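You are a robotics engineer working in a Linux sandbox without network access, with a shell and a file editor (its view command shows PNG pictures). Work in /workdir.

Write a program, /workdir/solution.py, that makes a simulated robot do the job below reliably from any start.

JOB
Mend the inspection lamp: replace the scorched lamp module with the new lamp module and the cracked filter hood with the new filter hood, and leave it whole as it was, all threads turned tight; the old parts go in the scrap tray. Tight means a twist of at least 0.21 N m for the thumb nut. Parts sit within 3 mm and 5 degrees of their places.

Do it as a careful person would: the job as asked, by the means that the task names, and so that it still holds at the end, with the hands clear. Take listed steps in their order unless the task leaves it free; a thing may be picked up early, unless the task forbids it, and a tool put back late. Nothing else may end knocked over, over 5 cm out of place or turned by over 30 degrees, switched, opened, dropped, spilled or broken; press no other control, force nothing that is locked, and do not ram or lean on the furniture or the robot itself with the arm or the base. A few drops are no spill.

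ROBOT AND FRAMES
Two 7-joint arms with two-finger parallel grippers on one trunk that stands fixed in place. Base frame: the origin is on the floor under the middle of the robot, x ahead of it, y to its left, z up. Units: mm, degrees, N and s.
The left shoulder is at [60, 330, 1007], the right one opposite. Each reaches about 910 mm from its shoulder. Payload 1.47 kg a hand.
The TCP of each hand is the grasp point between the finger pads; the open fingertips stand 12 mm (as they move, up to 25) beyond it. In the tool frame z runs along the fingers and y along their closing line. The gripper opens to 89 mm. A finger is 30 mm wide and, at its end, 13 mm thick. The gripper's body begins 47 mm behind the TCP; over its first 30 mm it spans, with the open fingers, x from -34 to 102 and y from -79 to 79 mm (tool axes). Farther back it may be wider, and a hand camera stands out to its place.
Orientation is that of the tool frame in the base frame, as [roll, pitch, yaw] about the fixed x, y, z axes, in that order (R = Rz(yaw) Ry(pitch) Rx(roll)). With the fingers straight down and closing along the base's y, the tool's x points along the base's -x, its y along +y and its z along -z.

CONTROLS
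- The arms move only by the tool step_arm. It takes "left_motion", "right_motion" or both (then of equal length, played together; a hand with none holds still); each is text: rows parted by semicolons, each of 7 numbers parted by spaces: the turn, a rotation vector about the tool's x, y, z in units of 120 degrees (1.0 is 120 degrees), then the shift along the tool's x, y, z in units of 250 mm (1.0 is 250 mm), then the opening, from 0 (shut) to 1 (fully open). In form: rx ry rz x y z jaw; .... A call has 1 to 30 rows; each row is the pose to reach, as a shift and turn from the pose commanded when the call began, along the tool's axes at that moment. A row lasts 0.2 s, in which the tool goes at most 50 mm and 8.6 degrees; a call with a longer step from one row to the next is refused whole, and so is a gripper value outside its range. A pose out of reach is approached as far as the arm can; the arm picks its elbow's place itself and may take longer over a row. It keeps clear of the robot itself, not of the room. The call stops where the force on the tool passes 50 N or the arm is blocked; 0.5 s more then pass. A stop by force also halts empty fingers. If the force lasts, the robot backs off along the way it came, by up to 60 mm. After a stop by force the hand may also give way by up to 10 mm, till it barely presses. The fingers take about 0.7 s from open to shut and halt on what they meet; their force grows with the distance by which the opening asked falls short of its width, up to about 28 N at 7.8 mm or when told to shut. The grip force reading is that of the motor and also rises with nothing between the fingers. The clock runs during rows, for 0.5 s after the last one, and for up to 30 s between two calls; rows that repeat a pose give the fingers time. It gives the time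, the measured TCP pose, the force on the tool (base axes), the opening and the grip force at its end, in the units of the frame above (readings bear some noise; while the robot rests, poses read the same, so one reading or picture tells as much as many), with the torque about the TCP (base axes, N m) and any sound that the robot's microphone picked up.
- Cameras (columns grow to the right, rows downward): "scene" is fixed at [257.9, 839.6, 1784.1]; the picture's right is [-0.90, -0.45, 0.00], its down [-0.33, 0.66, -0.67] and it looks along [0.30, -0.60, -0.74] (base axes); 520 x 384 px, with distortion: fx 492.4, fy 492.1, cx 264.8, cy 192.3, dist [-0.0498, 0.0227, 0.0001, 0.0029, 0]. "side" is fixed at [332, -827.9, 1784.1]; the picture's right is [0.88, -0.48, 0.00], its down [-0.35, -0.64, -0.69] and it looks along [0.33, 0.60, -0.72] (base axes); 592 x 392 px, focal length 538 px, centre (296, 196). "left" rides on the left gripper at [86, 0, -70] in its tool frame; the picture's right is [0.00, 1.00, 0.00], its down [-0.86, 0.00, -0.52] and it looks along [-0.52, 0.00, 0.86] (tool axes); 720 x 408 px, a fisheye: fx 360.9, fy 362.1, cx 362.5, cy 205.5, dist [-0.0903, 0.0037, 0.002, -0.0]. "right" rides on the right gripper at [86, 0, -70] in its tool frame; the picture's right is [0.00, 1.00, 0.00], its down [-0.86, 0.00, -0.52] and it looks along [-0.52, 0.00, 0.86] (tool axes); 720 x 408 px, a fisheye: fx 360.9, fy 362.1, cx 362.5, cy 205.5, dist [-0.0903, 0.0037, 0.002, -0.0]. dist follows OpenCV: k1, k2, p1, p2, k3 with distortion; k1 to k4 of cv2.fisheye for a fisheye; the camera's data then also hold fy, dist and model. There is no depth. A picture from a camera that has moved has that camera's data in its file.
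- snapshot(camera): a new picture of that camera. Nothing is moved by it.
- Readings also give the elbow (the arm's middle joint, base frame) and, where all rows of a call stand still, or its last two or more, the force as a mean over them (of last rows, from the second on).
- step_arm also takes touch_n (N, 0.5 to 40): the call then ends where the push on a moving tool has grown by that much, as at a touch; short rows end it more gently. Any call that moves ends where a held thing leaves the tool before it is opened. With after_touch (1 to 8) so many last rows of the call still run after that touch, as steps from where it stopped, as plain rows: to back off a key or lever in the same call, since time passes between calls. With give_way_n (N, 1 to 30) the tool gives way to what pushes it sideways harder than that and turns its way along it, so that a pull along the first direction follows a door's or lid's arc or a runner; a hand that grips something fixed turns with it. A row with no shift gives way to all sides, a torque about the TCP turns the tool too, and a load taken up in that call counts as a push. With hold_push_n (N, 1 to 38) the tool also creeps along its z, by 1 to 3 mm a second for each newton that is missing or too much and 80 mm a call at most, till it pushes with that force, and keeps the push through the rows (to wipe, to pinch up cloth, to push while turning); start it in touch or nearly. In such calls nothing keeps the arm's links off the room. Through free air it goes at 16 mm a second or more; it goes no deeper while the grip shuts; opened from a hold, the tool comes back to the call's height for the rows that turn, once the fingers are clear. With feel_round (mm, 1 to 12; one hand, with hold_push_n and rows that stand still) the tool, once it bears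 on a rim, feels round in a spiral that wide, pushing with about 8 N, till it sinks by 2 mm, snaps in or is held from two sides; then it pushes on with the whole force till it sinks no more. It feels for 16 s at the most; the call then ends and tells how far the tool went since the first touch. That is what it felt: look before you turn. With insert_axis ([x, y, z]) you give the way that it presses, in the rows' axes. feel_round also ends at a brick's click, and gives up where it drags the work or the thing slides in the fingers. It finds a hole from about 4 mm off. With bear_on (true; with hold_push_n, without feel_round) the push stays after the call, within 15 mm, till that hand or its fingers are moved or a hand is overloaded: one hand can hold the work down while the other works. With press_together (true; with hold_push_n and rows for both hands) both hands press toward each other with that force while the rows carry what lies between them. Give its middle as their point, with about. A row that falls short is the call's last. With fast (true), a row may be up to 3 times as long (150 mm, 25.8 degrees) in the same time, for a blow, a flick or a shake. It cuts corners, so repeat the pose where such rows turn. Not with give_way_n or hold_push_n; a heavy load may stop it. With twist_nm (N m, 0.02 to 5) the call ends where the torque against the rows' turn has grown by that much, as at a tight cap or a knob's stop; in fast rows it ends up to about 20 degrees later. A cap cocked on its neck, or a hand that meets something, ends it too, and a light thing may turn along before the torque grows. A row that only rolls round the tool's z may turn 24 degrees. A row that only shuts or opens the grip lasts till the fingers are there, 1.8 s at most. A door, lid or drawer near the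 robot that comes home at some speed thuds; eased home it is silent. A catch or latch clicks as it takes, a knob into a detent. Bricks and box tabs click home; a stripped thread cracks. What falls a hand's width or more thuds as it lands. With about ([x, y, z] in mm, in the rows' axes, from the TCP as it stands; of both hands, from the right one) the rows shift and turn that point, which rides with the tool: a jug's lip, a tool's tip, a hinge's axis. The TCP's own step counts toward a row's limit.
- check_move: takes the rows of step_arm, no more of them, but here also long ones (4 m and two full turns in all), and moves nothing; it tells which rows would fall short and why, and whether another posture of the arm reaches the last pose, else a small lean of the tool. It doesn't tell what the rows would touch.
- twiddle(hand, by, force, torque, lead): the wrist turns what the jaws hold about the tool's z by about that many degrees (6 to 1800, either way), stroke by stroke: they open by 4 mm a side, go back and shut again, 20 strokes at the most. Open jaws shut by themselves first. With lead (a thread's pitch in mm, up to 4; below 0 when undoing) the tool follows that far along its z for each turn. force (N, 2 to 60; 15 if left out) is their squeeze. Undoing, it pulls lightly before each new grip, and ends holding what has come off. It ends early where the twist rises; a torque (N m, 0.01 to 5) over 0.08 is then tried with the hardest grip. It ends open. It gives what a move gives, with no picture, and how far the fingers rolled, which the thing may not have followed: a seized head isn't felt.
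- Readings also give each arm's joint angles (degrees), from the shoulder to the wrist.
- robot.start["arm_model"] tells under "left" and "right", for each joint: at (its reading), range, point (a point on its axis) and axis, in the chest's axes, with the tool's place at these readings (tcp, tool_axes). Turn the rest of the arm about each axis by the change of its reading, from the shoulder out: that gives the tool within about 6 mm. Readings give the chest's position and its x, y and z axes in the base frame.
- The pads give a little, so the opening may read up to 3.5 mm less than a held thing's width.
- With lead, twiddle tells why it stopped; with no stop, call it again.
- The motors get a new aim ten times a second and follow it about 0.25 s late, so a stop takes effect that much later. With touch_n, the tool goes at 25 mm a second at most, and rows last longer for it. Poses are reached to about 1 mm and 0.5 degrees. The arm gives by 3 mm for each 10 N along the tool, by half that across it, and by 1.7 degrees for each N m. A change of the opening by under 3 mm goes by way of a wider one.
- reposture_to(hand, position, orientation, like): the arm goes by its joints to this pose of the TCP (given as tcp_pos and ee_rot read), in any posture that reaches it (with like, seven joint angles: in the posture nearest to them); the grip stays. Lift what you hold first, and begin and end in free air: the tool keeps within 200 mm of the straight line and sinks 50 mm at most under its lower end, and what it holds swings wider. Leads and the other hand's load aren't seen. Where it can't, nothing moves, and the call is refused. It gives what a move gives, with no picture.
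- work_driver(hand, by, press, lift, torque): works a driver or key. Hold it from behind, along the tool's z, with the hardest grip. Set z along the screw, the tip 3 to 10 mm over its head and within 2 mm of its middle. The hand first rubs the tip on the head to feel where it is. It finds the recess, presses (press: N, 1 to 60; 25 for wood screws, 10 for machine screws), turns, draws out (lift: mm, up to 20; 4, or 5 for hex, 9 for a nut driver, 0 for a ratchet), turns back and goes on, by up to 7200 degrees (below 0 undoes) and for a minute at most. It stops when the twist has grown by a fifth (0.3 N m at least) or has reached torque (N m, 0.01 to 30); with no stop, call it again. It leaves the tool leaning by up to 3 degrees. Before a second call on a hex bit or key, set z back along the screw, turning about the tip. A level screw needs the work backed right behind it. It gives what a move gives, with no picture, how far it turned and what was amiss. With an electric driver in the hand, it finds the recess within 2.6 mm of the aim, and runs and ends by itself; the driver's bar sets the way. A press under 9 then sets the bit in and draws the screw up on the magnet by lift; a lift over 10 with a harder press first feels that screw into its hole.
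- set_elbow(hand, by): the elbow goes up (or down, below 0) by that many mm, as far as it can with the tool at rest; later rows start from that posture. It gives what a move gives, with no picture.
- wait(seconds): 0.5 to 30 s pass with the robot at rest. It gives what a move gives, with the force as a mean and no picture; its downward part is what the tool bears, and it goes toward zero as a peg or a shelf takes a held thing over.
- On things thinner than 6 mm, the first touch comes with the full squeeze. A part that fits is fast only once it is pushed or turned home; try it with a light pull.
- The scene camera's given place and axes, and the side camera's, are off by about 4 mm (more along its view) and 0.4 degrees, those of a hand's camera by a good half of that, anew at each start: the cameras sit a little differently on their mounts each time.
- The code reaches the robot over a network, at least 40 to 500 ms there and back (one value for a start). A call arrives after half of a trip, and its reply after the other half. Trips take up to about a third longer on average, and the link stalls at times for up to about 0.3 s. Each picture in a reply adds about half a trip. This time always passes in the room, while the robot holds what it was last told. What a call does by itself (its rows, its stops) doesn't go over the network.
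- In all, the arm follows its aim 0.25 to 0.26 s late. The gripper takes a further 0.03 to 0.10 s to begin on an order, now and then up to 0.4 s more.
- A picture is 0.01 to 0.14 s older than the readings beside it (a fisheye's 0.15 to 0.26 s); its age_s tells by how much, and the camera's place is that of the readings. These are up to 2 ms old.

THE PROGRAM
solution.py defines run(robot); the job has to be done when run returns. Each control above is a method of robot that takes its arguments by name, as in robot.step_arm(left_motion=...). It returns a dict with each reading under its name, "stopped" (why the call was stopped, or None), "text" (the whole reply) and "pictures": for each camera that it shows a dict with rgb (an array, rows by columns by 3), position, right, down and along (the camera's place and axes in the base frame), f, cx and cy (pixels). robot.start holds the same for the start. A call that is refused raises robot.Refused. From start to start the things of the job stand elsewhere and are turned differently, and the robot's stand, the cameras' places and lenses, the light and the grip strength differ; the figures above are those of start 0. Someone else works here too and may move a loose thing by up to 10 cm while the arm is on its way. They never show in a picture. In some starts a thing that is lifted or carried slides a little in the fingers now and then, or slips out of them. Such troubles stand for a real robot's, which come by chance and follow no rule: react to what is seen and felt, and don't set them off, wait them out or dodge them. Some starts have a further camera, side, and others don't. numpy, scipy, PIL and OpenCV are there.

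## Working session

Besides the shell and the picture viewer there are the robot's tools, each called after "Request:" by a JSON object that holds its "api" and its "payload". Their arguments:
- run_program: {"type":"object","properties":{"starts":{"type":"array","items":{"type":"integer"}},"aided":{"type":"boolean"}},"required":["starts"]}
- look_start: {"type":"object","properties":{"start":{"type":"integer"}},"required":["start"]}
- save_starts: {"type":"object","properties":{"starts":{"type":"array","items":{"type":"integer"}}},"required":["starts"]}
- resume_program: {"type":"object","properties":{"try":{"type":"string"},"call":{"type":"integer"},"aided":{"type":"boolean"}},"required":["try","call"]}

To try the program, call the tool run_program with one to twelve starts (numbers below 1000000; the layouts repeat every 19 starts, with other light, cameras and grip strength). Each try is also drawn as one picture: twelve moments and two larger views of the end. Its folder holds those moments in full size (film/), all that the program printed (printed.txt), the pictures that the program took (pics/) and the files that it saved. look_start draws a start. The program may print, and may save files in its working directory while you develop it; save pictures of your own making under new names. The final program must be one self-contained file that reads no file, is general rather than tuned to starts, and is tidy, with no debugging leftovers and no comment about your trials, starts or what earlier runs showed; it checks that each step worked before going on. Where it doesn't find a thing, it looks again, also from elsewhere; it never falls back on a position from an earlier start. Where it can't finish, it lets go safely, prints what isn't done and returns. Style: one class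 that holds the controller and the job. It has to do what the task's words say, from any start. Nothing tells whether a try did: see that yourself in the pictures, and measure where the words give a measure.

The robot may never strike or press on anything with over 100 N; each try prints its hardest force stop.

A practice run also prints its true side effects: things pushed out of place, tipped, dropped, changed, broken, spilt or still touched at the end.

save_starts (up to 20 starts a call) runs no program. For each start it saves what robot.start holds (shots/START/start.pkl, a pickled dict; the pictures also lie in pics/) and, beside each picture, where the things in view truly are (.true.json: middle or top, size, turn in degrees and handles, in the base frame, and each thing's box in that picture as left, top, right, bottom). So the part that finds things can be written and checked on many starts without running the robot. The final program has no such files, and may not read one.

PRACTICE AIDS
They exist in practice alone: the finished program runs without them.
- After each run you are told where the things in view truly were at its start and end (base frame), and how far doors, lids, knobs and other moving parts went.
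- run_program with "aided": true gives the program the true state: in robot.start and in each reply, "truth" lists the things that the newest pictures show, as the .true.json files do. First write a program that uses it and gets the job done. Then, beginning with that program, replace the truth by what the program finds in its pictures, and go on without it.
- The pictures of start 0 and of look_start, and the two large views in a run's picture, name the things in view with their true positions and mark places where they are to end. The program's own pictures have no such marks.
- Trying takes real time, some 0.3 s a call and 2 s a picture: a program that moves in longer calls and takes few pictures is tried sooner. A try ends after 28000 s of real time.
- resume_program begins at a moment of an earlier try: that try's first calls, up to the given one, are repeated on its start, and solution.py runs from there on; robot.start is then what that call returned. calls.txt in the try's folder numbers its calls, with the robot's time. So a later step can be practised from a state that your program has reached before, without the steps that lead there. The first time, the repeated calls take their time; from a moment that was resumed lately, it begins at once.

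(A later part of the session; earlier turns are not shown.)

Request:
{"api": "run_program", "payload": {"starts": [1,2,3,4,5,6,8,9,10,11,13,14], "aided": true}}

```text
start 1: the program ran to its end; ended at 258 s after 192 calls; force stops 0; side effects: none; picture: runs/016_start1/film.png
truly, at the start (base frame, mm): filter hood middle [666.0, 180.0, 751.0], turned 14.0 degrees; lamp module middle [560.0, 24.0, 751.0], turned -129.0 degrees; thumb nut middle [580.0, -37.0, 819.0], turned -90.0 degrees; thumb nut middle [580.0, -233.0, 819.0], turned -90.0 degrees; cracked filter hood middle [580.0, -135.0, 799.0], turned -90.0 degrees; tray top [601.0, -406.0, 744.0], turned -80.0 degrees; blue last forepart middle [546.0, 345.0, 751.0], turned -180.0 degrees; lamp housing middle [580.0, -135.0, 782.0], turned -90.0 degrees; scrap tray middle [601.0, -406.0, 752.0], turned -80.0 degrees
truly, at the end (base frame, mm): filter hood middle [669.0, 171.0, 751.0], turned 22.0 degrees; lamp module middle [560.0, 12.0, 751.0], turned -132.0 degrees; thumb nut middle [581.0, -37.0, 819.0], turned -95.0 degrees; thumb nut middle [580.0, -233.0, 819.0], turned -90.0 degrees; cracked filter hood middle [580.0, -135.0, 799.0], turned -90.0 degrees; tray top [601.0, -406.0, 744.0], turned -80.0 degrees; orange instep block middle [705.0, 345.0, 763.0], turned -180.0 degrees; blue last forepart middle [546.0, 345.0, 751.0], turned -180.0 degrees; yellow last heel middle [629.0, 435.0, 774.0], turned -180.0 degrees; yellow instep block middle [709.0, 430.0, 763.0], turned -180.0 degrees; lamp housing middle [580.0, -135.0, 782.0], turned -90.0 degrees; lamp leaflet middle [932.0, -83.0, 873.0], turned -97.0 degrees; orange last heel middle [736.0, 520.0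, 774.0], turned -180.0 degrees; green last forepart middle [552.0, 520.0, 751.0], turned -180.0 degrees; scrap tray middle [601.0, -406.0, 752.0], turned -80.0 degrees
66.9 lamp module 0 lift w 31.9 rel [-1.  -0.2 30.7] tilt 1 z 841.0
72.5 lamp module 0 carry w 31.9 rel [-0.5 -0.1 30.1] tilt 1 z 841.0
88.5 lamp module 1 lift w 0.1 rel [  0.8 -11.5 120.8] tilt 0 z 751.0
99.8 lamp module 2 lift w 0.0 rel [  1.5   3.1 143.5] tilt 0 z 751.0
115.2 lamp module 3 lift w 29.4 rel [  0.8  -1.2 143.3] tilt 0 z 751.0
120.8 lamp module 3 carry w 29.4 rel [ -0.3  -0.5 143.5] tilt 0 z 751.0
140.7 lamp module 4 lift w 30.4 rel [ -0.6   0.7 144.3] tilt 0 z 751.0
146.3 lamp module 4 carry w 30.4 rel [ -0.7  -0.5 144.4] tilt 0 z 751.0
163.4 filter hood 0 lift w 50.3 rel [-1.5 -0.3 17.1] tilt 0 z 840.0
169.3 filter hood 0 carry w 50.3 rel [-1.7  0.3 17.4] tilt 0 z 840.0
  # 185.9 ['stopped in row 5 (left hand): the held thing left the tool; the commanded pose is now the measured one']
  # 186.8 ['stopped in row 1 (left hand): the held thing left the tool; the commanded pose is now the measured one']
186.8 filter hood 1 lift w 0.0 rel [  0.  -12.9  55.9] tilt 0 z 751.0
200.8 filter hood 2 lift w 49.9 rel [ 0.1  0.1 21.8] tilt 0 z 835.0
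206.5 filter hood 2 carry w 49.9 rel [ 0.3 -0.7 22.3] tilt 0 z 835.0
222.8 filter hood 3 lift w 50.3 rel [-0.6 -0.2 15.3] tilt 0 z 841.0
228.4 filter hood 3 carry w 50.3 rel [-1.  -0.1 15.8] tilt 0 z 841.0
245.1 filter hood 4 lift w 50.2 rel [ 0.1  0.2 15.8] tilt 0 z 841.0
250.8 filter hood 4 carry w 50.2 rel [-0.5  0.2 16.2] tilt 0 z 840.0

start 2: the program ran to its end; ended at 323 s after 214 calls; force stops 0; side effects: none; picture: runs/016_start2/film.png
truly, at the start (base frame, mm): filter hood middle [581.0, 97.0, 751.0], turned -148.0 degrees; lamp module middle [583.0, -77.0, 751.0], turned 39.0 degrees; thumb nut middle [480.0, -37.0, 819.0], turned -90.0 degrees; thumb nut middle [480.0, -233.0, 819.0], turned -90.0 degrees; cracked filter hood middle [480.0, -135.0, 799.0], turned -90.0 degrees; tray top [523.0, -393.0, 744.0], turned -86.0 degrees; lamp housing middle [480.0, -135.0, 782.0], turned -90.0 degrees; scrap tray middle [523.0, -393.0, 752.0], turned -86.0 degrees; blue last forepart middle [446.0, 345.0, 751.0], turned -180.0 degrees
truly, at the end (base frame, mm): filter hood middle [586.0, 96.0, 751.0], turned -148.0 degrees; lamp module middle [583.0, -77.0, 751.0], turned 41.0 degrees; thumb nut middle [480.0, -37.0, 819.0], turned -90.0 degrees; thumb nut middle [480.0, -233.0, 819.0], turned -90.0 degrees; cracked filter hood middle [480.0, -135.0, 799.0], turned -90.0 degrees; tray top [523.0, -393.0, 744.0], turned -86.0 degrees; lamp housing middle [480.0, -135.0, 782.0], turned -90.0 degrees; orange instep block middle [605.0, 345.0, 763.0], turned -180.0 degrees; blue last forepart middle [446.0, 345.0, 751.0], turned -180.0 degrees; scrap tray middle [523.0, -393.0, 752.0], turned -86.0 degrees; yellow instep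 block middle [609.0, 430.0, 763.0], turned -180.0 degrees; yellow last heel middle [529.0, 435.0, 774.0], turned -180.0 degrees; lamp leaflet middle [803.0, -245.0, 873.0], turned -84.0 degrees; orange last heel middle [636.0, 520.0, 774.0], turned -180.0 degrees
78.4 lamp module 0 lift w 31.6 rel [ 0.9  0.3 21.5] tilt 0 z 841.0
84.6 lamp module 0 carry w 31.6 rel [ 0.5  0.1 22.1] tilt 0 z 840.0
103.4 lamp module 1 lift w 31.4 rel [ 0.7  0.7 20.6] tilt 0 z 842.0
109.8 lamp module 1 carry w 31.4 rel [ 0.4 -0.3 20.8] tilt 0 z 842.0
127.9 lamp module 2 lift w 31.4 rel [ 1.   0.6 22.8] tilt 0 z 841.0
134.3 lamp module 2 carry w 31.4 rel [ 0.2 -0.5 22.9] tilt 0 z 841.0
153.1 lamp module 3 lift w 31.6 rel [-0.8  0.1 22.5] tilt 0 z 840.0
159.3 lamp module 3 carry w 31.6 rel [-0.5  0.  21.9] tilt 0 z 840.0
177.3 lamp module 4 lift w 31.6 rel [-1.   0.3 21.6] tilt 0 z 842.0
183.6 lamp module 4 carry w 31.6 rel [-1.2 -0.2 22. ] tilt 0 z 841.0
208.7 filter hood 0 lift w 50.1 rel [ 0.2 -0.4 15.9] tilt 0 z 840.0
214.9 filter hood 0 carry w 50.1 rel [ 0.4  0.2 16. ] tilt 0 z 841.0
233.9 filter hood 1 lift w 50.0 rel [-0.5 -0.7 16.3] tilt 0 z 840.0
240.3 filter hood 1 carry w 50.0 rel [-1.5  0.1 16.3] tilt 0 z 841.0
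259.0 filter hood 2 lift w 50.2 rel [-1.3 -0.3 15.7] tilt 0 z 840.0
265.5 filter hood 2 carry w 50.2 rel [-0.5 -0.2 16.1] tilt 0 z 840.0
284.3 filter hood 3 lift w 49.7 rel [-0.3  0.2 16.7] tilt 0 z 841.0
290.5 filter hood 3 carry w 49.7 rel [-0.4 -0.1 16.3] tilt 0 z 841.0
309.2 filter hood 4 lift w 50.0 rel [-0.7  0.  15.3] tilt 0 z 841.0
315.4 filter hood 4 carry w 50.0 rel [-0.4 -0.1 16.4] tilt 0 z 840.0

start 3: the program ran to its end; ended at 277 s after 214 calls; force stops 0; side effects: none; picture: runs/016_start3/film.png
truly, at the start (base frame, mm): filter hood middle [521.0, 349.0, 751.0], turned 6.0 degrees; lamp module middle [432.0, 0.0, 751.0], turned -176.0 degrees; thumb nut middle [530.0, 113.0, 819.0], turned -90.0 degrees; thumb nut middle [530.0, -83.0, 819.0], turned -90.0 degrees; cracked filter hood middle [530.0, 15.0, 799.0], turned -90.0 degrees; tray top [552.0, -243.0, 744.0], turned -76.0 degrees; lamp housing middle [530.0, 15.0, 782.0], turned -90.0 degrees; scrap tray middle [552.0, -243.0, 752.0], turned -76.0 degrees; blue last forepart middle [496.0, 495.0, 751.0], turned -180.0 degrees
truly, at the end (base frame, mm): filter hood middle [523.0, 350.0, 751.0], turned 6.0 degrees; lamp module middle [435.0, 1.0, 751.0], turned -174.0 degrees; thumb nut middle [530.0, 113.0, 819.0], turned -90.0 degrees; thumb nut middle [530.0, -83.0, 819.0], turned -90.0 degrees; cracked filter hood middle [530.0, 15.0, 799.0], turned -90.0 degrees; tray top [552.0, -243.0, 744.0], turned -76.0 degrees; blue last forepart middle [496.0, 495.0, 751.0], turned -180.0 degrees; orange instep block middle [655.0, 495.0, 763.0], turned -180.0 degrees; yellow last heel middle [579.0, 585.0, 774.0], turned -180.0 degrees; yellow instep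 block middle [659.0, 580.0, 763.0], turned -180.0 degrees; green last forepart middle [501.0, 670.0, 751.0], turned -180.0 degrees; lamp housing middle [530.0, 15.0, 782.0], turned -90.0 degrees; orange last heel middle [686.0, 670.0, 774.0], turned -180.0 degrees; scrap tray middle [552.0, -243.0, 752.0], turned -76.0 degrees
61.9 lamp module 0 lift w 32.0 rel [ 0.2  0.1 20.3] tilt 0 z 843.0
67.4 lamp module 0 carry w 32.0 rel [ 0.4  0.3 21.2] tilt 0 z 842.0
89.9 lamp module 1 lift w 31.9 rel [-0.8 -0.4 21.2] tilt 0 z 841.0
95.3 lamp module 1 carry w 31.9 rel [-0.4  0.3 22. ] tilt 0 z 839.0
110.4 lamp module 2 lift w 31.9 rel [-0.2  0.1 21.5] tilt 0 z 840.0
115.9 lamp module 2 carry w 31.9 rel [ 0.5 -0.2 21.7] tilt 0 z 840.0
130.7 lamp module 3 lift w 31.6 rel [-0.2  0.1 21.4] tilt 0 z 839.0
136.2 lamp module 3 carry w 31.6 rel [ 0.3  0.3 21.4] tilt 0 z 840.0
157.1 lamp module 4 lift w 31.6 rel [-0.1 -0.5 21.5] tilt 0 z 841.0
162.5 lamp module 4 carry w 31.6 rel [ 0.8 -0.3 22. ] tilt 0 z 840.0
179.9 filter hood 0 lift w 49.7 rel [-0.2 -0.5 14.9] tilt 0 z 841.0
185.3 filter hood 0 carry w 49.7 rel [-0.7  0.1 15.1] tilt 0 z 841.0
201.2 filter hood 1 lift w 49.9 rel [-0.   0.4 15.4] tilt 0 z 842.0
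206.8 filter hood 1 carry w 49.9 rel [-0.5  0.2 15.1] tilt 0 z 841.0
222.6 filter hood 2 lift w 50.4 rel [-0.6  0.3 14.3] tilt 0 z 842.0
228.0 filter hood 2 carry w 50.4 rel [ 0.   0.6 16.1] tilt 0 z 841.0
243.7 filter hood 3 lift w 50.2 rel [ 0.3 -0.7 15.9] tilt 0 z 841.0
249.3 filter hood 3 carry w 50.2 rel [ 1.1 -0.4 16. ] tilt 0 z 841.0
265.2 filter hood 4 lift w 49.8 rel [ 0.3  0.5 15.5] tilt 0 z 841.0
270.7 filter hood 4 carry w 49.8 rel [ 0.9  0.2 16. ] tilt 0 z 841.0

start 4: the program ran to its end; ended at 172 s after 120 calls; force stops 0; side effects: none; picture: runs/016_start4/film.png
truly, at the start (base frame, mm): filter hood middle [591.0, 325.0, 751.0], turned -6.0 degrees; lamp module middle [737.0, 132.0, 751.0], turned -85.0 degrees; thumb nut middle [630.0, 113.0, 819.0], turned -90.0 degrees; thumb nut middle [630.0, -83.0, 819.0], turned -90.0 degrees; cracked filter hood middle [630.0, 15.0, 799.0], turned -90.0 degrees; tray top [680.0, -254.0, 744.0], turned -90.0 degrees; lamp housing middle [630.0, 15.0, 782.0], turned -90.0 degrees; scrap tray middle [680.0, -254.0, 752.0], turned -90.0 degrees; blue last forepart middle [596.0, 495.0, 751.0], turned -180.0 degrees
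truly, at the end (base frame, mm): filter hood middle [595.0, 325.0, 751.0], turned -6.0 degrees; lamp module middle [737.0, 132.0, 751.0], turned -85.0 degrees; thumb nut middle [630.0, 113.0, 819.0], turned -90.0 degrees; thumb nut middle [630.0, -83.0, 819.0], turned -90.0 degrees; cracked filter hood middle [630.0, 15.0, 799.0], turned -90.0 degrees; tray top [680.0, -254.0, 744.0], turned -90.0 degrees; blue last forepart middle [596.0, 495.0, 751.0], turned -180.0 degrees; orange instep block middle [755.0, 495.0, 763.0], turned -180.0 degrees; yellow last heel middle [679.0, 585.0, 774.0], turned 180.0 degrees; lamp housing middle [630.0, 15.0, 782.0], turned -90.0 degrees; yellow instep block middle [759.0, 580.0, 763.0], turned -180.0 degrees; green last forepart middle [602.0, 670.0, 751.0], turned 180.0 degrees; orange last heel middle [787.0, 670.0, 774.0], turned 180.0 degrees
far lamp module
68.8 filter hood 0 lift w 50.4 rel [-1.4 -0.2 16.6] tilt 0 z 841.0
74.5 filter hood 0 carry w 50.4 rel [-0.6 -0.1 16.8] tilt 0 z 841.0
90.9 filter hood 1 lift w 50.1 rel [-0.8 -0.6 15.1] tilt 0 z 841.0
96.5 filter hood 1 carry w 50.1 rel [ 0.4  0.1 16.3] tilt 0 z 840.0
113.4 filter hood 2 lift w 50.2 rel [-0.5 -0.7 16.3] tilt 0 z 841.0
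119.0 filter hood 2 carry w 50.2 rel [-0.6  0.2 16.1] tilt 0 z 840.0
137.0 filter hood 3 lift w 50.0 rel [-0.3  0.  15.5] tilt 0 z 841.0
142.6 filter hood 3 carry w 50.0 rel [-0.2 -0.  16.6] tilt 0 z 840.0
159.1 filter hood 4 lift w 49.9 rel [-0.7 -0.  16.3] tilt 0 z 841.0
164.8 filter hood 4 carry w 49.9 rel [-0.8  0.6 15.9] tilt 0 z 841.0

start 5: the program ran to its end; ended at 300 s after 210 calls; force stops 0; side effects: none; picture: runs/016_start5/film.png
truly, at the start (base frame, mm): filter hood middle [574.0, 324.0, 751.0], turned -94.0 degrees; lamp module middle [690.0, 161.0, 751.0], turned -2.0 degrees; thumb nut middle [580.0, 163.0, 819.0], turned -90.0 degrees; thumb nut middle [580.0, -33.0, 819.0], turned -90.0 degrees; cracked filter hood middle [580.0, 65.0, 799.0], turned -90.0 degrees; tray top [644.0, -181.0, 744.0], turned -92.0 degrees; lamp housing middle [580.0, 65.0, 782.0], turned -90.0 degrees; scrap tray middle [644.0, -181.0, 752.0], turned -92.0 degrees
truly, at the end (base frame, mm): filter hood middle [574.0, 325.0, 751.0], turned -94.0 degrees; lamp module middle [694.0, 160.0, 751.0], turned 0.0 degrees; thumb nut middle [580.0, 163.0, 819.0], turned -90.0 degrees; thumb nut middle [580.0, -33.0, 819.0], turned -90.0 degrees; cracked filter hood middle [580.0, 65.0, 799.0], turned -90.0 degrees; tray top [644.0, -181.0, 744.0], turned -92.0 degrees; blue last forepart middle [546.0, 545.0, 751.0], turned -180.0 degrees; lamp housing middle [580.0, 65.0, 782.0], turned -90.0 degrees; orange instep block middle [705.0, 545.0, 763.0], turned -180.0 degrees; yellow last heel middle [629.0, 635.0, 774.0], turned -180.0 degrees; yellow instep block middle [709.0, 630.0, 763.0], turned -180.0 degrees; green last forepart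 middle [551.0, 720.0, 751.0], turned -180.0 degrees
70.0 lamp module 0 lift w 31.7 rel [-0.7 -0.5 21.1] tilt 0 z 842.0
76.3 lamp module 0 carry w 31.7 rel [-0.1 -0.4 21. ] tilt 0 z 843.0
94.1 lamp module 1 lift w 31.3 rel [ 1.1 -0.1 20.7] tilt 0 z 842.0
100.3 lamp module 1 carry w 31.3 rel [-0.1  0.3 21. ] tilt 0 z 841.0
117.8 lamp module 2 lift w 31.0 rel [-0.4  0.2 21.8] tilt 0 z 843.0
123.9 lamp module 2 carry w 31.0 rel [-0.8 -0.4 21.4] tilt 0 z 841.0
141.4 lamp module 3 lift w 31.4 rel [ 0.4  0.6 21.7] tilt 0 z 839.0
147.5 lamp module 3 carry w 31.4 rel [-0.4 -0.3 22.1] tilt 0 z 842.0
164.9 lamp module 4 lift w 31.2 rel [-0.4 -0.5 22.5] tilt 0 z 840.0
171.1 lamp module 4 carry w 31.2 rel [-0.8 -0.6 22. ] tilt 0 z 841.0
190.0 filter hood 0 lift w 49.9 rel [ 1.   0.2 17.1] tilt 0 z 840.0
196.1 filter hood 0 carry w 49.9 rel [ 0.5 -0.3 16.5] tilt 0 z 840.0
214.3 filter hood 1 lift w 49.9 rel [-0.9 -0.4 16. ] tilt 0 z 840.0
220.7 filter hood 1 carry w 49.9 rel [-0.  -0.2 15.2] tilt 0 z 841.0
238.7 filter hood 2 lift w 50.0 rel [ 1.   0.4 14.7] tilt 0 z 841.0
244.7 filter hood 2 carry w 50.0 rel [ 0.7  0.2 14.2] tilt 0 z 840.0
262.9 filter hood 3 lift w 50.0 rel [-1.1 -0.4 17.3] tilt 0 z 838.0
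269.0 filter hood 3 carry w 50.0 rel [-0.3  0.  16.9] tilt 0 z 840.0
286.7 filter hood 4 lift w 49.9 rel [-1.5  0.4 17.4] tilt 0 z 839.0
292.7 filter hood 4 carry w 49.9 rel [-1.6 -0.3 17.2] tilt 0 z 840.0

start 6: the program ran to its end; ended at 366 s after 210 calls; force stops 0; side effects: none; picture: runs/016_start6/film.png
truly, at the start (base frame, mm): filter hood middle [644.0, 123.0, 751.0], turned 6.0 degrees; lamp module middle [513.0, 224.0, 751.0], turned -140.0 degrees; thumb nut middle [630.0, 13.0, 819.0], turned -90.0 degrees; thumb nut middle [630.0, -183.0, 819.0], turned -90.0 degrees; cracked filter hood middle [630.0, -85.0, 799.0], turned -90.0 degrees; tray top [645.0, -355.0, 744.0], turned -92.0 degrees; lamp housing middle [630.0, -85.0, 782.0], turned -90.0 degrees; blue last forepart middle [596.0, 395.0, 751.0], turned -180.0 degrees; scrap tray middle [645.0, -355.0, 752.0], turned -92.0 degrees
truly, at the end (base frame, mm): filter hood middle [646.0, 121.0, 751.0], turned 6.0 degrees; lamp module middle [513.0, 224.0, 751.0], turned -140.0 degrees; thumb nut middle [630.0, 13.0, 819.0], turned -90.0 degrees; thumb nut middle [630.0, -183.0, 819.0], turned -90.0 degrees; cracked filter hood middle [630.0, -85.0, 799.0], turned -90.0 degrees; tray top [645.0, -355.0, 744.0], turned -92.0 degrees; lamp housing middle [630.0, -85.0, 782.0], turned -90.0 degrees; blue last forepart middle [596.0, 395.0, 751.0], turned -180.0 degrees; orange instep block middle [755.0, 395.0, 763.0], turned -180.0 degrees; yellow last heel middle [679.0, 485.0, 774.0], turned -180.0 degrees; lamp leaflet middle [980.0, -100.0, 873.0], turned -77.0 degrees; yellow instep block middle [759.0, 480.0, 763.0], turned -180.0 degrees; scrap tray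 middle [645.0, -355.0, 752.0], turned -92.0 degrees
84.3 lamp module 0 lift w 31.4 rel [-0.1  1.3 22.5] tilt 0 z 840.0
91.6 lamp module 0 carry w 31.4 rel [ 0.3 -0.  22.5] tilt 0 z 840.0
113.7 lamp module 1 lift w 31.1 rel [-0.6  0.3 22.4] tilt 0 z 841.0
121.0 lamp module 1 carry w 31.1 rel [-0.1 -0.2 22.2] tilt 0 z 841.0
142.8 lamp module 2 lift w 31.4 rel [ 1.   0.3 21.8] tilt 0 z 841.0
150.1 lamp module 2 carry w 31.4 rel [ 0.2 -0.2 21.5] tilt 0 z 841.0
171.0 lamp module 3 lift w 31.0 rel [ 0.6 -0.4 21.8] tilt 0 z 841.0
178.1 lamp module 3 carry w 31.0 rel [ 0.1  0.2 22.7] tilt 0 z 840.0
199.2 lamp module 4 lift w 31.0 rel [ 0.8 -0.5 22.3] tilt 0 z 841.0
206.8 lamp module 4 carry w 31.0 rel [ 0.5  0.1 21.7] tilt 0 z 842.0
229.6 filter hood 0 lift w 50.1 rel [-1.4 -0.4 14.8] tilt 0 z 842.0
236.7 filter hood 0 carry w 50.1 rel [-0.7 -0.  15.1] tilt 0 z 841.0
258.9 filter hood 1 lift w 50.2 rel [-0.2  0.2 15.4] tilt 0 z 842.0
266.4 filter hood 1 carry w 50.2 rel [-0.3  0.3 16.1] tilt 0 z 841.0
290.3 filter hood 2 lift w 50.0 rel [ 0.3 -0.6 15.8] tilt 0 z 841.0
297.6 filter hood 2 carry w 50.0 rel [-0.   0.3 15.1] tilt 0 z 841.0
319.8 filter hood 3 lift w 50.2 rel [-0.9 -1.  16.1] tilt 0 z 841.0
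327.1 filter hood 3 carry w 50.2 rel [-0.4  0.2 16.5] tilt 0 z 840.0
348.9 filter hood 4 lift w 50.1 rel [-0.8 -0.3 15.3] tilt 0 z 841.0
355.9 filter hood 4 carry w 50.1 rel [-0.3  0.3 16.2] tilt 0 z 841.0

start 8: the program ran to its end; ended at 279 s after 214 calls; force stops 0; side effects: none; picture: runs/016_start8/film.png
truly, at the start (base frame, mm): filter hood middle [437.0, 227.0, 751.0], turned -11.0 degrees; lamp module middle [605.0, -85.0, 751.0], turned 65.0 degrees; thumb nut middle [480.0, 13.0, 819.0], turned -90.0 degrees; thumb nut middle [480.0, -183.0, 819.0], turned -90.0 degrees; cracked filter hood middle [480.0, -85.0, 799.0], turned -90.0 degrees; tray top [505.0, -323.0, 744.0], turned -82.0 degrees; scrap tray middle [505.0, -323.0, 752.0], turned -82.0 degrees; lamp housing middle [480.0, -85.0, 782.0], turned -90.0 degrees; lamp leaflet middle [812.0, -120.0, 873.0], turned -102.0 degrees; blue last forepart middle [446.0, 395.0, 751.0], turned -180.0 degrees
truly, at the end (base frame, mm): filter hood middle [437.0, 226.0, 751.0], turned -11.0 degrees; lamp module middle [608.0, -85.0, 751.0], turned 67.0 degrees; thumb nut middle [480.0, 13.0, 819.0], turned -90.0 degrees; thumb nut middle [480.0, -183.0, 819.0], turned -90.0 degrees; cracked filter hood middle [480.0, -85.0, 799.0], turned -90.0 degrees; tray top [505.0, -323.0, 744.0], turned -82.0 degrees; blue last forepart middle [446.0, 395.0, 751.0], turned -180.0 degrees; orange instep block middle [605.0, 395.0, 763.0], turned -180.0 degrees; yellow last heel middle [529.0, 485.0, 774.0], turned -180.0 degrees; lamp housing middle [480.0, -85.0, 782.0], turned -90.0 degrees; yellow instep block middle [609.0, 480.0, 763.0], turned -180.0 degrees; scrap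 tray middle [505.0, -323.0, 752.0], turned -82.0 degrees; green last forepart middle [452.0, 570.0, 751.0], turned -180.0 degrees; orange last heel middle [636.0, 570.0, 774.0], turned -180.0 degrees
68.0 lamp module 0 lift w 31.5 rel [-1.9  0.1 22.2] tilt 0 z 842.0
73.5 lamp module 0 carry w 31.5 rel [-1.3 -0.4 21.8] tilt 0 z 842.0
88.8 lamp module 1 lift w 31.6 rel [-0.1 -0.3 22.1] tilt 0 z 841.0
94.3 lamp module 1 carry w 31.6 rel [ 0.  -0.2 22.7] tilt 0 z 840.0
110.1 lamp module 2 lift w 30.9 rel [ 0.7 -0.2 20.9] tilt 0 z 842.0
115.6 lamp module 2 carry w 30.9 rel [ 0.1 -0.4 21.1] tilt 0 z 842.0
131.4 lamp module 3 lift w 31.7 rel [-0.8  0.2 21.2] tilt 0 z 842.0
136.9 lamp module 3 carry w 31.7 rel [-0.6 -0.4 22.4] tilt 0 z 840.0
152.4 lamp module 4 lift w 31.3 rel [ 0.3  0.1 22.3] tilt 0 z 842.0
157.9 lamp module 4 carry w 31.3 rel [ 0.  -0.4 22.4] tilt 0 z 840.0
180.5 filter hood 0 lift w 49.8 rel [ 0.5  0.  15.9] tilt 0 z 840.0
186.0 filter hood 0 carry w 49.8 rel [ 0.5  0.2 15.8] tilt 0 z 841.0
201.9 filter hood 1 lift w 49.9 rel [-0.9  0.5 16.1] tilt 0 z 842.0
207.4 filter hood 1 carry w 49.9 rel [-1.3  0.2 16.8] tilt 0 z 841.0
223.3 filter hood 2 lift w 50.1 rel [ 0.5 -0.1 16.2] tilt 0 z 841.0
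228.8 filter hood 2 carry w 50.1 rel [ 1.2  0.3 15.8] tilt 0 z 841.0
244.9 filter hood 3 lift w 49.8 rel [ 0.8  0.  15.5] tilt 0 z 842.0
250.4 filter hood 3 carry w 49.8 rel [ 0.3  0.  16.1] tilt 0 z 842.0
266.2 filter hood 4 lift w 50.0 rel [ 0.6 -0.1 16.1] tilt 0 z 841.0
271.7 filter hood 4 carry w 50.0 rel [ 0.6 -0.2 16. ] tilt 0 z 842.0

start 9: the program ran to its end; ended at 305 s after 210 calls; force stops 0; side effects: none; picture: runs/016_start9/film.png
truly, at the start (base frame, mm): filter hood middle [648.0, 262.0, 751.0], turned 111.0 degrees; lamp module middle [443.0, 111.0, 751.0], turned -23.0 degrees; thumb nut middle [530.0, 63.0, 819.0], turned -90.0 degrees; thumb nut middle [530.0, -133.0, 819.0], turned -90.0 degrees; cracked filter hood middle [530.0, -35.0, 799.0], turned -90.0 degrees; tray top [526.0, -290.0, 744.0], turned -98.0 degrees; lamp housing middle [530.0, -35.0, 782.0], turned -90.0 degrees; scrap tray middle [526.0, -290.0, 752.0], turned -98.0 degrees
truly, at the end (base frame, mm): filter hood middle [649.0, 261.0, 751.0], turned 111.0 degrees; lamp module middle [441.0, 109.0, 751.0], turned -23.0 degrees; thumb nut middle [530.0, 63.0, 819.0], turned -90.0 degrees; thumb nut middle [530.0, -133.0, 819.0], turned -90.0 degrees; cracked filter hood middle [530.0, -35.0, 799.0], turned -90.0 degrees; tray top [526.0, -290.0, 744.0], turned -98.0 degrees; orange instep block middle [655.0, 445.0, 763.0], turned -180.0 degrees; blue last forepart middle [496.0, 445.0, 751.0], turned -180.0 degrees; yellow instep block middle [659.0, 530.0, 763.0], turned -180.0 degrees; yellow last heel middle [579.0, 535.0, 774.0], turned -180.0 degrees; lamp housing middle [530.0, -35.0, 782.0], turned -90.0 degrees; orange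 last heel middle [686.0, 620.0, 774.0], turned -180.0 degrees; scrap tray middle [526.0, -290.0, 752.0], turned -98.0 degrees; lamp leaflet middle [861.0, -88.0, 873.0], turned -96.0 degrees; green last forepart middle [501.0, 620.0, 751.0], turned -180.0 degrees
69.2 lamp module 0 lift w 31.6 rel [-0.4 -0.  22. ] tilt 0 z 841.0
75.3 lamp module 0 carry w 31.6 rel [-0.1 -0.1 22.6] tilt 0 z 841.0
92.9 lamp module 1 lift w 31.0 rel [ 0.4  0.4 22.4] tilt 0 z 841.0
99.0 lamp module 1 carry w 31.0 rel [ 1.  -0.3 22. ] tilt 0 z 841.0
117.2 lamp module 2 lift w 31.1 rel [ 1.7  0.2 21.8] tilt 0 z 842.0
123.5 lamp module 2 carry w 31.1 rel [ 1.5 -0.3 22. ] tilt 0 z 841.0
141.0 lamp module 3 lift w 31.1 rel [ 0.3 -0.5 22.8] tilt 0 z 840.0
147.2 lamp module 3 carry w 31.1 rel [ 0.1  0.  22.1] tilt 0 z 841.0
164.7 lamp module 4 lift w 30.9 rel [-0.8  0.6 22.7] tilt 0 z 841.0
170.8 lamp module 4 carry w 30.9 rel [-0.2  0.5 21.8] tilt 0 z 842.0
191.8 filter hood 0 lift w 50.1 rel [ 0.2  0.1 16. ] tilt 0 z 841.0
197.9 filter hood 0 carry w 50.1 rel [-0.2  0.2 16.2] tilt 0 z 840.0
216.7 filter hood 1 lift w 50.2 rel [ 0.2 -0.2 16. ] tilt 0 z 841.0
223.0 filter hood 1 carry w 50.2 rel [-0.1  0.3 16.1] tilt 0 z 840.0
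241.3 filter hood 2 lift w 50.2 rel [ 0.   0.3 15.3] tilt 0 z 841.0
247.4 filter hood 2 carry w 50.2 rel [ 0.   0.3 16.1] tilt 0 z 841.0
265.9 filter hood 3 lift w 49.8 rel [-0.3  0.  15.7] tilt 0 z 841.0
272.1 filter hood 3 carry w 49.8 rel [-0.5  0.2 15.8] tilt 0 z 841.0
290.5 filter hood 4 lift w 50.3 rel [-1.4 -0.2 15.9] tilt 0 z 841.0
296.8 filter hood 4 carry w 50.3 rel [-1.2 -0.5 16.1] tilt 0 z 840.0

start 10: the program ran to its end; ended at 265 s after 210 calls; force stops 0; side effects: none; picture: runs/016_start10/film.png
truly, at the start (base frame, mm): filter hood middle [569.0, 230.0, 751.0], turned 32.0 degrees; lamp module middle [666.0, 83.0, 751.0], turned -123.0 degrees; thumb nut middle [580.0, 113.0, 819.0], turned -90.0 degrees; thumb nut middle [580.0, -83.0, 819.0], turned -90.0 degrees; cracked filter hood middle [580.0, 15.0, 799.0], turned -90.0 degrees; tray top [600.0, -204.0, 744.0], turned -84.0 degrees; scrap tray middle [600.0, -204.0, 752.0], turned -84.0 degrees; lamp housing middle [580.0, 15.0, 782.0], turned -90.0 degrees; blue last forepart middle [546.0, 495.0, 751.0], turned -180.0 degrees
truly, at the end (base frame, mm): filter hood middle [569.0, 230.0, 751.0], turned 32.0 degrees; lamp module middle [675.0, 81.0, 751.0], turned -123.0 degrees; thumb nut middle [580.0, 113.0, 819.0], turned -90.0 degrees; thumb nut middle [580.0, -83.0, 819.0], turned -90.0 degrees; cracked filter hood middle [580.0, 15.0, 799.0], turned -90.0 degrees; tray top [600.0, -204.0, 744.0], turned -84.0 degrees; lamp housing middle [580.0, 15.0, 782.0], turned -90.0 degrees; blue last forepart middle [546.0, 495.0, 751.0], turned -180.0 degrees; orange instep block middle [705.0, 495.0, 763.0], turned -180.0 degrees; lamp leaflet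 middle [893.0, 105.0, 873.0], turned -79.0 degrees; yellow last heel middle [629.0, 585.0, 774.0], turned -180.0 degrees
64.5 lamp module 0 lift w 31.9 rel [-1.4 -0.2 32.8] tilt 0 z 842.0
69.8 lamp module 0 carry w 31.9 rel [-1.4  0.1 32.6] tilt 0 z 841.0
85.2 lamp module 1 lift w 32.1 rel [ 1.5  0.1 30.9] tilt 1 z 839.0
90.5 lamp module 1 carry w 32.1 rel [ 1.4  0.5 30.6] tilt 1 z 842.0
106.8 lamp module 2 lift w 31.9 rel [ 0.1 -0.1 23.5] tilt 0 z 838.0
113.0 lamp module 2 carry w 31.9 rel [-0.5 -0.2 23.1] tilt 0 z 840.0
127.9 lamp module 3 lift w 32.2 rel [ 0.4  0.6 21.4] tilt 0 z 841.0
133.2 lamp module 3 carry w 32.2 rel [-0.1  0.  21.6] tilt 0 z 843.0
147.9 lamp module 4 lift w 32.2 rel [ 0.1 -0.1 21.2] tilt 0 z 842.0
153.4 lamp module 4 carry w 32.2 rel [ 0.5  0.4 21. ] tilt 0 z 842.0
170.6 filter hood 0 lift w 50.3 rel [-0.7  0.2 15.1] tilt 0 z 841.0
175.9 filter hood 0 carry w 50.3 rel [-0.5  0.5 14.5] tilt 0 z 842.0
191.4 filter hood 1 lift w 50.3 rel [ 1.8  0.1 15.4] tilt 0 z 840.0
196.8 filter hood 1 carry w 50.3 rel [ 2.2 -0.1 14.6] tilt 0 z 842.0
212.1 filter hood 2 lift w 50.2 rel [-0.9  0.1 17.2] tilt 0 z 841.0
217.6 filter hood 2 carry w 50.2 rel [-0.6  0.2 17.6] tilt 0 z 841.0
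232.6 filter hood 3 lift w 49.9 rel [-0.7  0.2 17. ] tilt 0 z 842.0
237.9 filter hood 3 carry w 49.9 rel [-0.3 -0.2 17.4] tilt 0 z 839.0
253.2 filter hood 4 lift w 49.8 rel [ 0.2 -0.3 15.3] tilt 0 z 840.0
258.6 filter hood 4 carry w 49.8 rel [ 0.4 -0.3 15.6] tilt 0 z 840.0

start 11: the program ran to its end; ended at 316 s after 214 calls; force stops 0; side effects: none; picture: runs/016_start11/film.png
truly, at the start (base frame, mm): filter hood middle [482.0, 167.0, 751.0], turned -16.0 degrees; lamp module middle [648.0, -126.0, 751.0], turned -123.0 degrees; thumb nut middle [530.0, 63.0, 819.0], turned -90.0 degrees; thumb nut middle [530.0, -133.0, 819.0], turned -90.0 degrees; cracked filter hood middle [530.0, -35.0, 799.0], turned -90.0 degrees; tray top [538.0, -285.0, 744.0], turned -76.0 degrees; scrap tray middle [538.0, -285.0, 752.0], turned -76.0 degrees; lamp housing middle [530.0, -35.0, 782.0], turned -90.0 degrees; blue last forepart middle [496.0, 445.0, 751.0], turned -180.0 degrees
truly, at the end (base frame, mm): filter hood middle [483.0, 165.0, 751.0], turned -16.0 degrees; lamp module middle [651.0, -123.0, 751.0], turned -123.0 degrees; thumb nut middle [530.0, 63.0, 819.0], turned -90.0 degrees; thumb nut middle [530.0, -133.0, 819.0], turned -90.0 degrees; cracked filter hood middle [530.0, -35.0, 799.0], turned -90.0 degrees; tray top [538.0, -285.0, 744.0], turned -76.0 degrees; lamp housing middle [530.0, -35.0, 782.0], turned -90.0 degrees; blue last forepart middle [496.0, 445.0, 751.0], turned -180.0 degrees; orange instep block middle [655.0, 445.0, 763.0], turned -180.0 degrees; lamp leaflet middle [826.0, 32.0, 873.0], turned -92.0 degrees; scrap tray middle [538.0, -285.0, 752.0], turned -76.0 degrees; yellow last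 heel middle [579.0, 535.0, 774.0], turned -180.0 degrees; yellow instep block middle [659.0, 530.0, 763.0], turned -180.0 degrees
75.2 lamp module 0 lift w 32.1 rel [ 1.4  0.3 21.6] tilt 0 z 841.0
81.5 lamp module 0 carry w 32.1 rel [ 0.4  0.2 22. ] tilt 0 z 841.0
99.8 lamp module 1 lift w 31.9 rel [ 0.8  0.2 22.4] tilt 0 z 842.0
106.0 lamp module 1 carry w 31.9 rel [ 1.1 -0.5 22.2] tilt 0 z 841.0
124.5 lamp module 2 lift w 32.1 rel [ 0.  -0.1 22.6] tilt 0 z 842.0
130.6 lamp module 2 carry w 32.1 rel [-0.9 -0.5 21.9] tilt 0 z 841.0
148.5 lamp module 3 lift w 32.2 rel [ 1.9 -0.8 20.8] tilt 0 z 843.0
154.6 lamp module 3 carry w 32.2 rel [ 1.3  0.5 22.3] tilt 0 z 841.0
172.4 lamp module 4 lift w 32.1 rel [-0.8  0.  21.8] tilt 0 z 841.0
178.5 lamp module 4 carry w 32.1 rel [ 0.  -0.1 21.8] tilt 0 z 841.0
204.7 filter hood 0 lift w 50.1 rel [-2.4 -0.6 14.2] tilt 0 z 842.0
210.8 filter hood 0 carry w 50.1 rel [-2.5  0.1 14.7] tilt 0 z 841.0
229.2 filter hood 1 lift w 50.1 rel [-1.3  0.3 15. ] tilt 0 z 842.0
235.3 filter hood 1 carry w 50.1 rel [-1.   0.4 15.6] tilt 0 z 841.0
253.7 filter hood 2 lift w 50.0 rel [ 0.2 -0.2 16.6] tilt 0 z 841.0
259.9 filter hood 2 carry w 50.0 rel [ 1.2 -0.  16.4] tilt 0 z 842.0
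278.1 filter hood 3 lift w 49.9 rel [ 0.5 -0.2 16.7] tilt 0 z 840.0
284.2 filter hood 3 carry w 49.9 rel [ 0.7 -0.2 16.8] tilt 0 z 841.0
302.4 filter hood 4 lift w 50.0 rel [-0.7 -0.1 14.9] tilt 0 z 840.0
308.6 filter hood 4 carry w 50.0 rel [-0.9 -0.  14.9] tilt 0 z 842.0

start 13: the program ran to its end; ended at 175 s after 120 calls; force stops 0; side effects: none; picture: runs/016_start13/film.png
truly, at the start (base frame, mm): filter hood middle [467.0, 220.0, 751.0], turned 8.0 degrees; lamp module middle [718.0, 56.0, 751.0], turned -166.0 degrees; thumb nut middle [530.0, 63.0, 819.0], turned -90.0 degrees; thumb nut middle [530.0, -133.0, 819.0], turned -90.0 degrees; cracked filter hood middle [530.0, -35.0, 799.0], turned -90.0 degrees; tray top [597.0, -274.0, 744.0], turned -85.0 degrees; lamp housing middle [530.0, -35.0, 782.0], turned -90.0 degrees; scrap tray middle [597.0, -274.0, 752.0], turned -85.0 degrees
truly, at the end (base frame, mm): filter hood middle [468.0, 220.0, 751.0], turned 8.0 degrees; lamp module middle [718.0, 56.0, 751.0], turned -166.0 degrees; thumb nut middle [530.0, 63.0, 819.0], turned -90.0 degrees; thumb nut middle [530.0, -133.0, 819.0], turned -90.0 degrees; cracked filter hood middle [530.0, -35.0, 799.0], turned -90.0 degrees; tray top [597.0, -274.0, 744.0], turned -85.0 degrees; blue last forepart middle [496.0, 445.0, 751.0], turned -180.0 degrees; lamp housing middle [530.0, -35.0, 782.0], turned -90.0 degrees; orange instep block middle [655.0, 445.0, 763.0], turned -180.0 degrees; yellow last heel middle [579.0, 535.0, 774.0], turned -180.0 degrees; yellow instep block middle [659.0, 530.0, 763.0], turned -180.0 degrees; green last forepart middle [501.0, 620.0, 751.0], turned -180.0 degrees; scrap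 tray middle [597.0, -274.0, 752.0], turned -85.0 degrees
far lamp module
68.0 filter hood 0 lift w 49.9 rel [ 0.3 -0.1 15.6] tilt 0 z 841.0
73.8 filter hood 0 carry w 49.9 rel [ 1.  -0.5 15.7] tilt 0 z 842.0
92.2 filter hood 1 lift w 50.2 rel [ 0.   0.1 17.3] tilt 0 z 842.0
98.3 filter hood 1 carry w 50.2 rel [-0.3 -0.  17.2] tilt 0 z 842.0
115.6 filter hood 2 lift w 49.9 rel [ 0.2 -0.5 17.2] tilt 0 z 841.0
121.6 filter hood 2 carry w 49.9 rel [-0.4 -0.4 17.1] tilt 0 z 841.0
139.1 filter hood 3 lift w 49.9 rel [-0.6  0.4 16.2] tilt 0 z 839.0
145.0 filter hood 3 carry w 49.9 rel [ 0.  -0.2 16.1] tilt 0 z 841.0
162.3 filter hood 4 lift w 49.9 rel [-3.3 -0.1 16.1] tilt 0 z 842.0
168.2 filter hood 4 carry w 49.9 rel [-3.2  0.1 16.1] tilt 0 z 842.0

start 14: the program ran to its end; ended at 226 s after 143 calls; force stops 0; side effects: none; picture: runs/016_start14/film.png
truly, at the start (base frame, mm): filter hood middle [706.0, 308.0, 751.0], turned -15.0 degrees; lamp module middle [513.0, 86.0, 751.0], turned -61.0 degrees; thumb nut middle [630.0, 163.0, 819.0], turned -90.0 degrees; thumb nut middle [630.0, -33.0, 819.0], turned -90.0 degrees; cracked filter hood middle [630.0, 65.0, 799.0], turned -90.0 degrees; tray top [626.0, -181.0, 744.0], turned -101.0 degrees; scrap tray middle [626.0, -181.0, 752.0], turned -101.0 degrees; lamp housing middle [630.0, 65.0, 782.0], turned -90.0 degrees
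truly, at the end (base frame, mm): filter hood middle [763.0, 299.0, 751.0], turned -16.0 degrees; lamp module middle [514.0, 86.0, 751.0], turned -64.0 degrees; thumb nut middle [630.0, 163.0, 819.0], turned -90.0 degrees; thumb nut middle [630.0, -33.0, 819.0], turned -90.0 degrees; cracked filter hood middle [630.0, 65.0, 799.0], turned -90.0 degrees; tray top [626.0, -181.0, 744.0], turned -101.0 degrees; lamp leaflet middle [974.0, 151.0, 873.0], turned -93.0 degrees; orange instep block middle [755.0, 545.0, 763.0], turned -180.0 degrees; lamp housing middle [630.0, 65.0, 782.0], turned -90.0 degrees; blue last forepart middle [596.0, 545.0, 751.0], turned -180.0 degrees; yellow instep block middle [759.0, 630.0, 763.0], turned -180.0 degrees; yellow last heel middle [679.0, 635.0, 774.0], turned 180.0 degrees; orange last heel middle [787.0, 720.0, 774.0], turned 180.0 degrees
75.2 lamp module 0 lift w 31.5 rel [ 0.7 -0.7 21.4] tilt 0 z 843.0
81.5 lamp module 0 carry w 31.5 rel [ 0.4  0.2 22.1] tilt 0 z 842.0
100.3 lamp module 1 lift w 31.5 rel [-1.2  0.3 22.7] tilt 0 z 842.0
106.9 lamp module 1 carry w 31.5 rel [-1.   0.7 22.9] tilt 0 z 841.0
125.4 lamp module 2 lift w 31.9 rel [-0.8 -0.4 22.9] tilt 0 z 840.0
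131.8 lamp module 2 carry w 31.9 rel [-0.8  0.3 22.6] tilt 0 z 841.0
150.3 lamp module 3 lift w 31.6 rel [-0.7  0.  21.7] tilt 0 z 842.0
156.7 lamp module 3 carry w 31.6 rel [-0.9 -0.3 21.9] tilt 0 z 840.0
175.5 lamp module 4 lift w 31.6 rel [-0.5 -0.3 22.3] tilt 0 z 842.0
181.8 lamp module 4 carry w 31.6 rel [-0.4 -0.1 22. ] tilt 0 z 841.0
197.5 MOVED filter hood [706. 308. 751.] [57. -9.  0.]
210.5 filter hood 0 lift w 49.8 rel [-0.9 -0.6 14.9] tilt 0 z 841.0
217.1 filter hood 0 carry w 49.8 rel [-1.4  0.3 15.4] tilt 0 z 841.0
far filter hood
```

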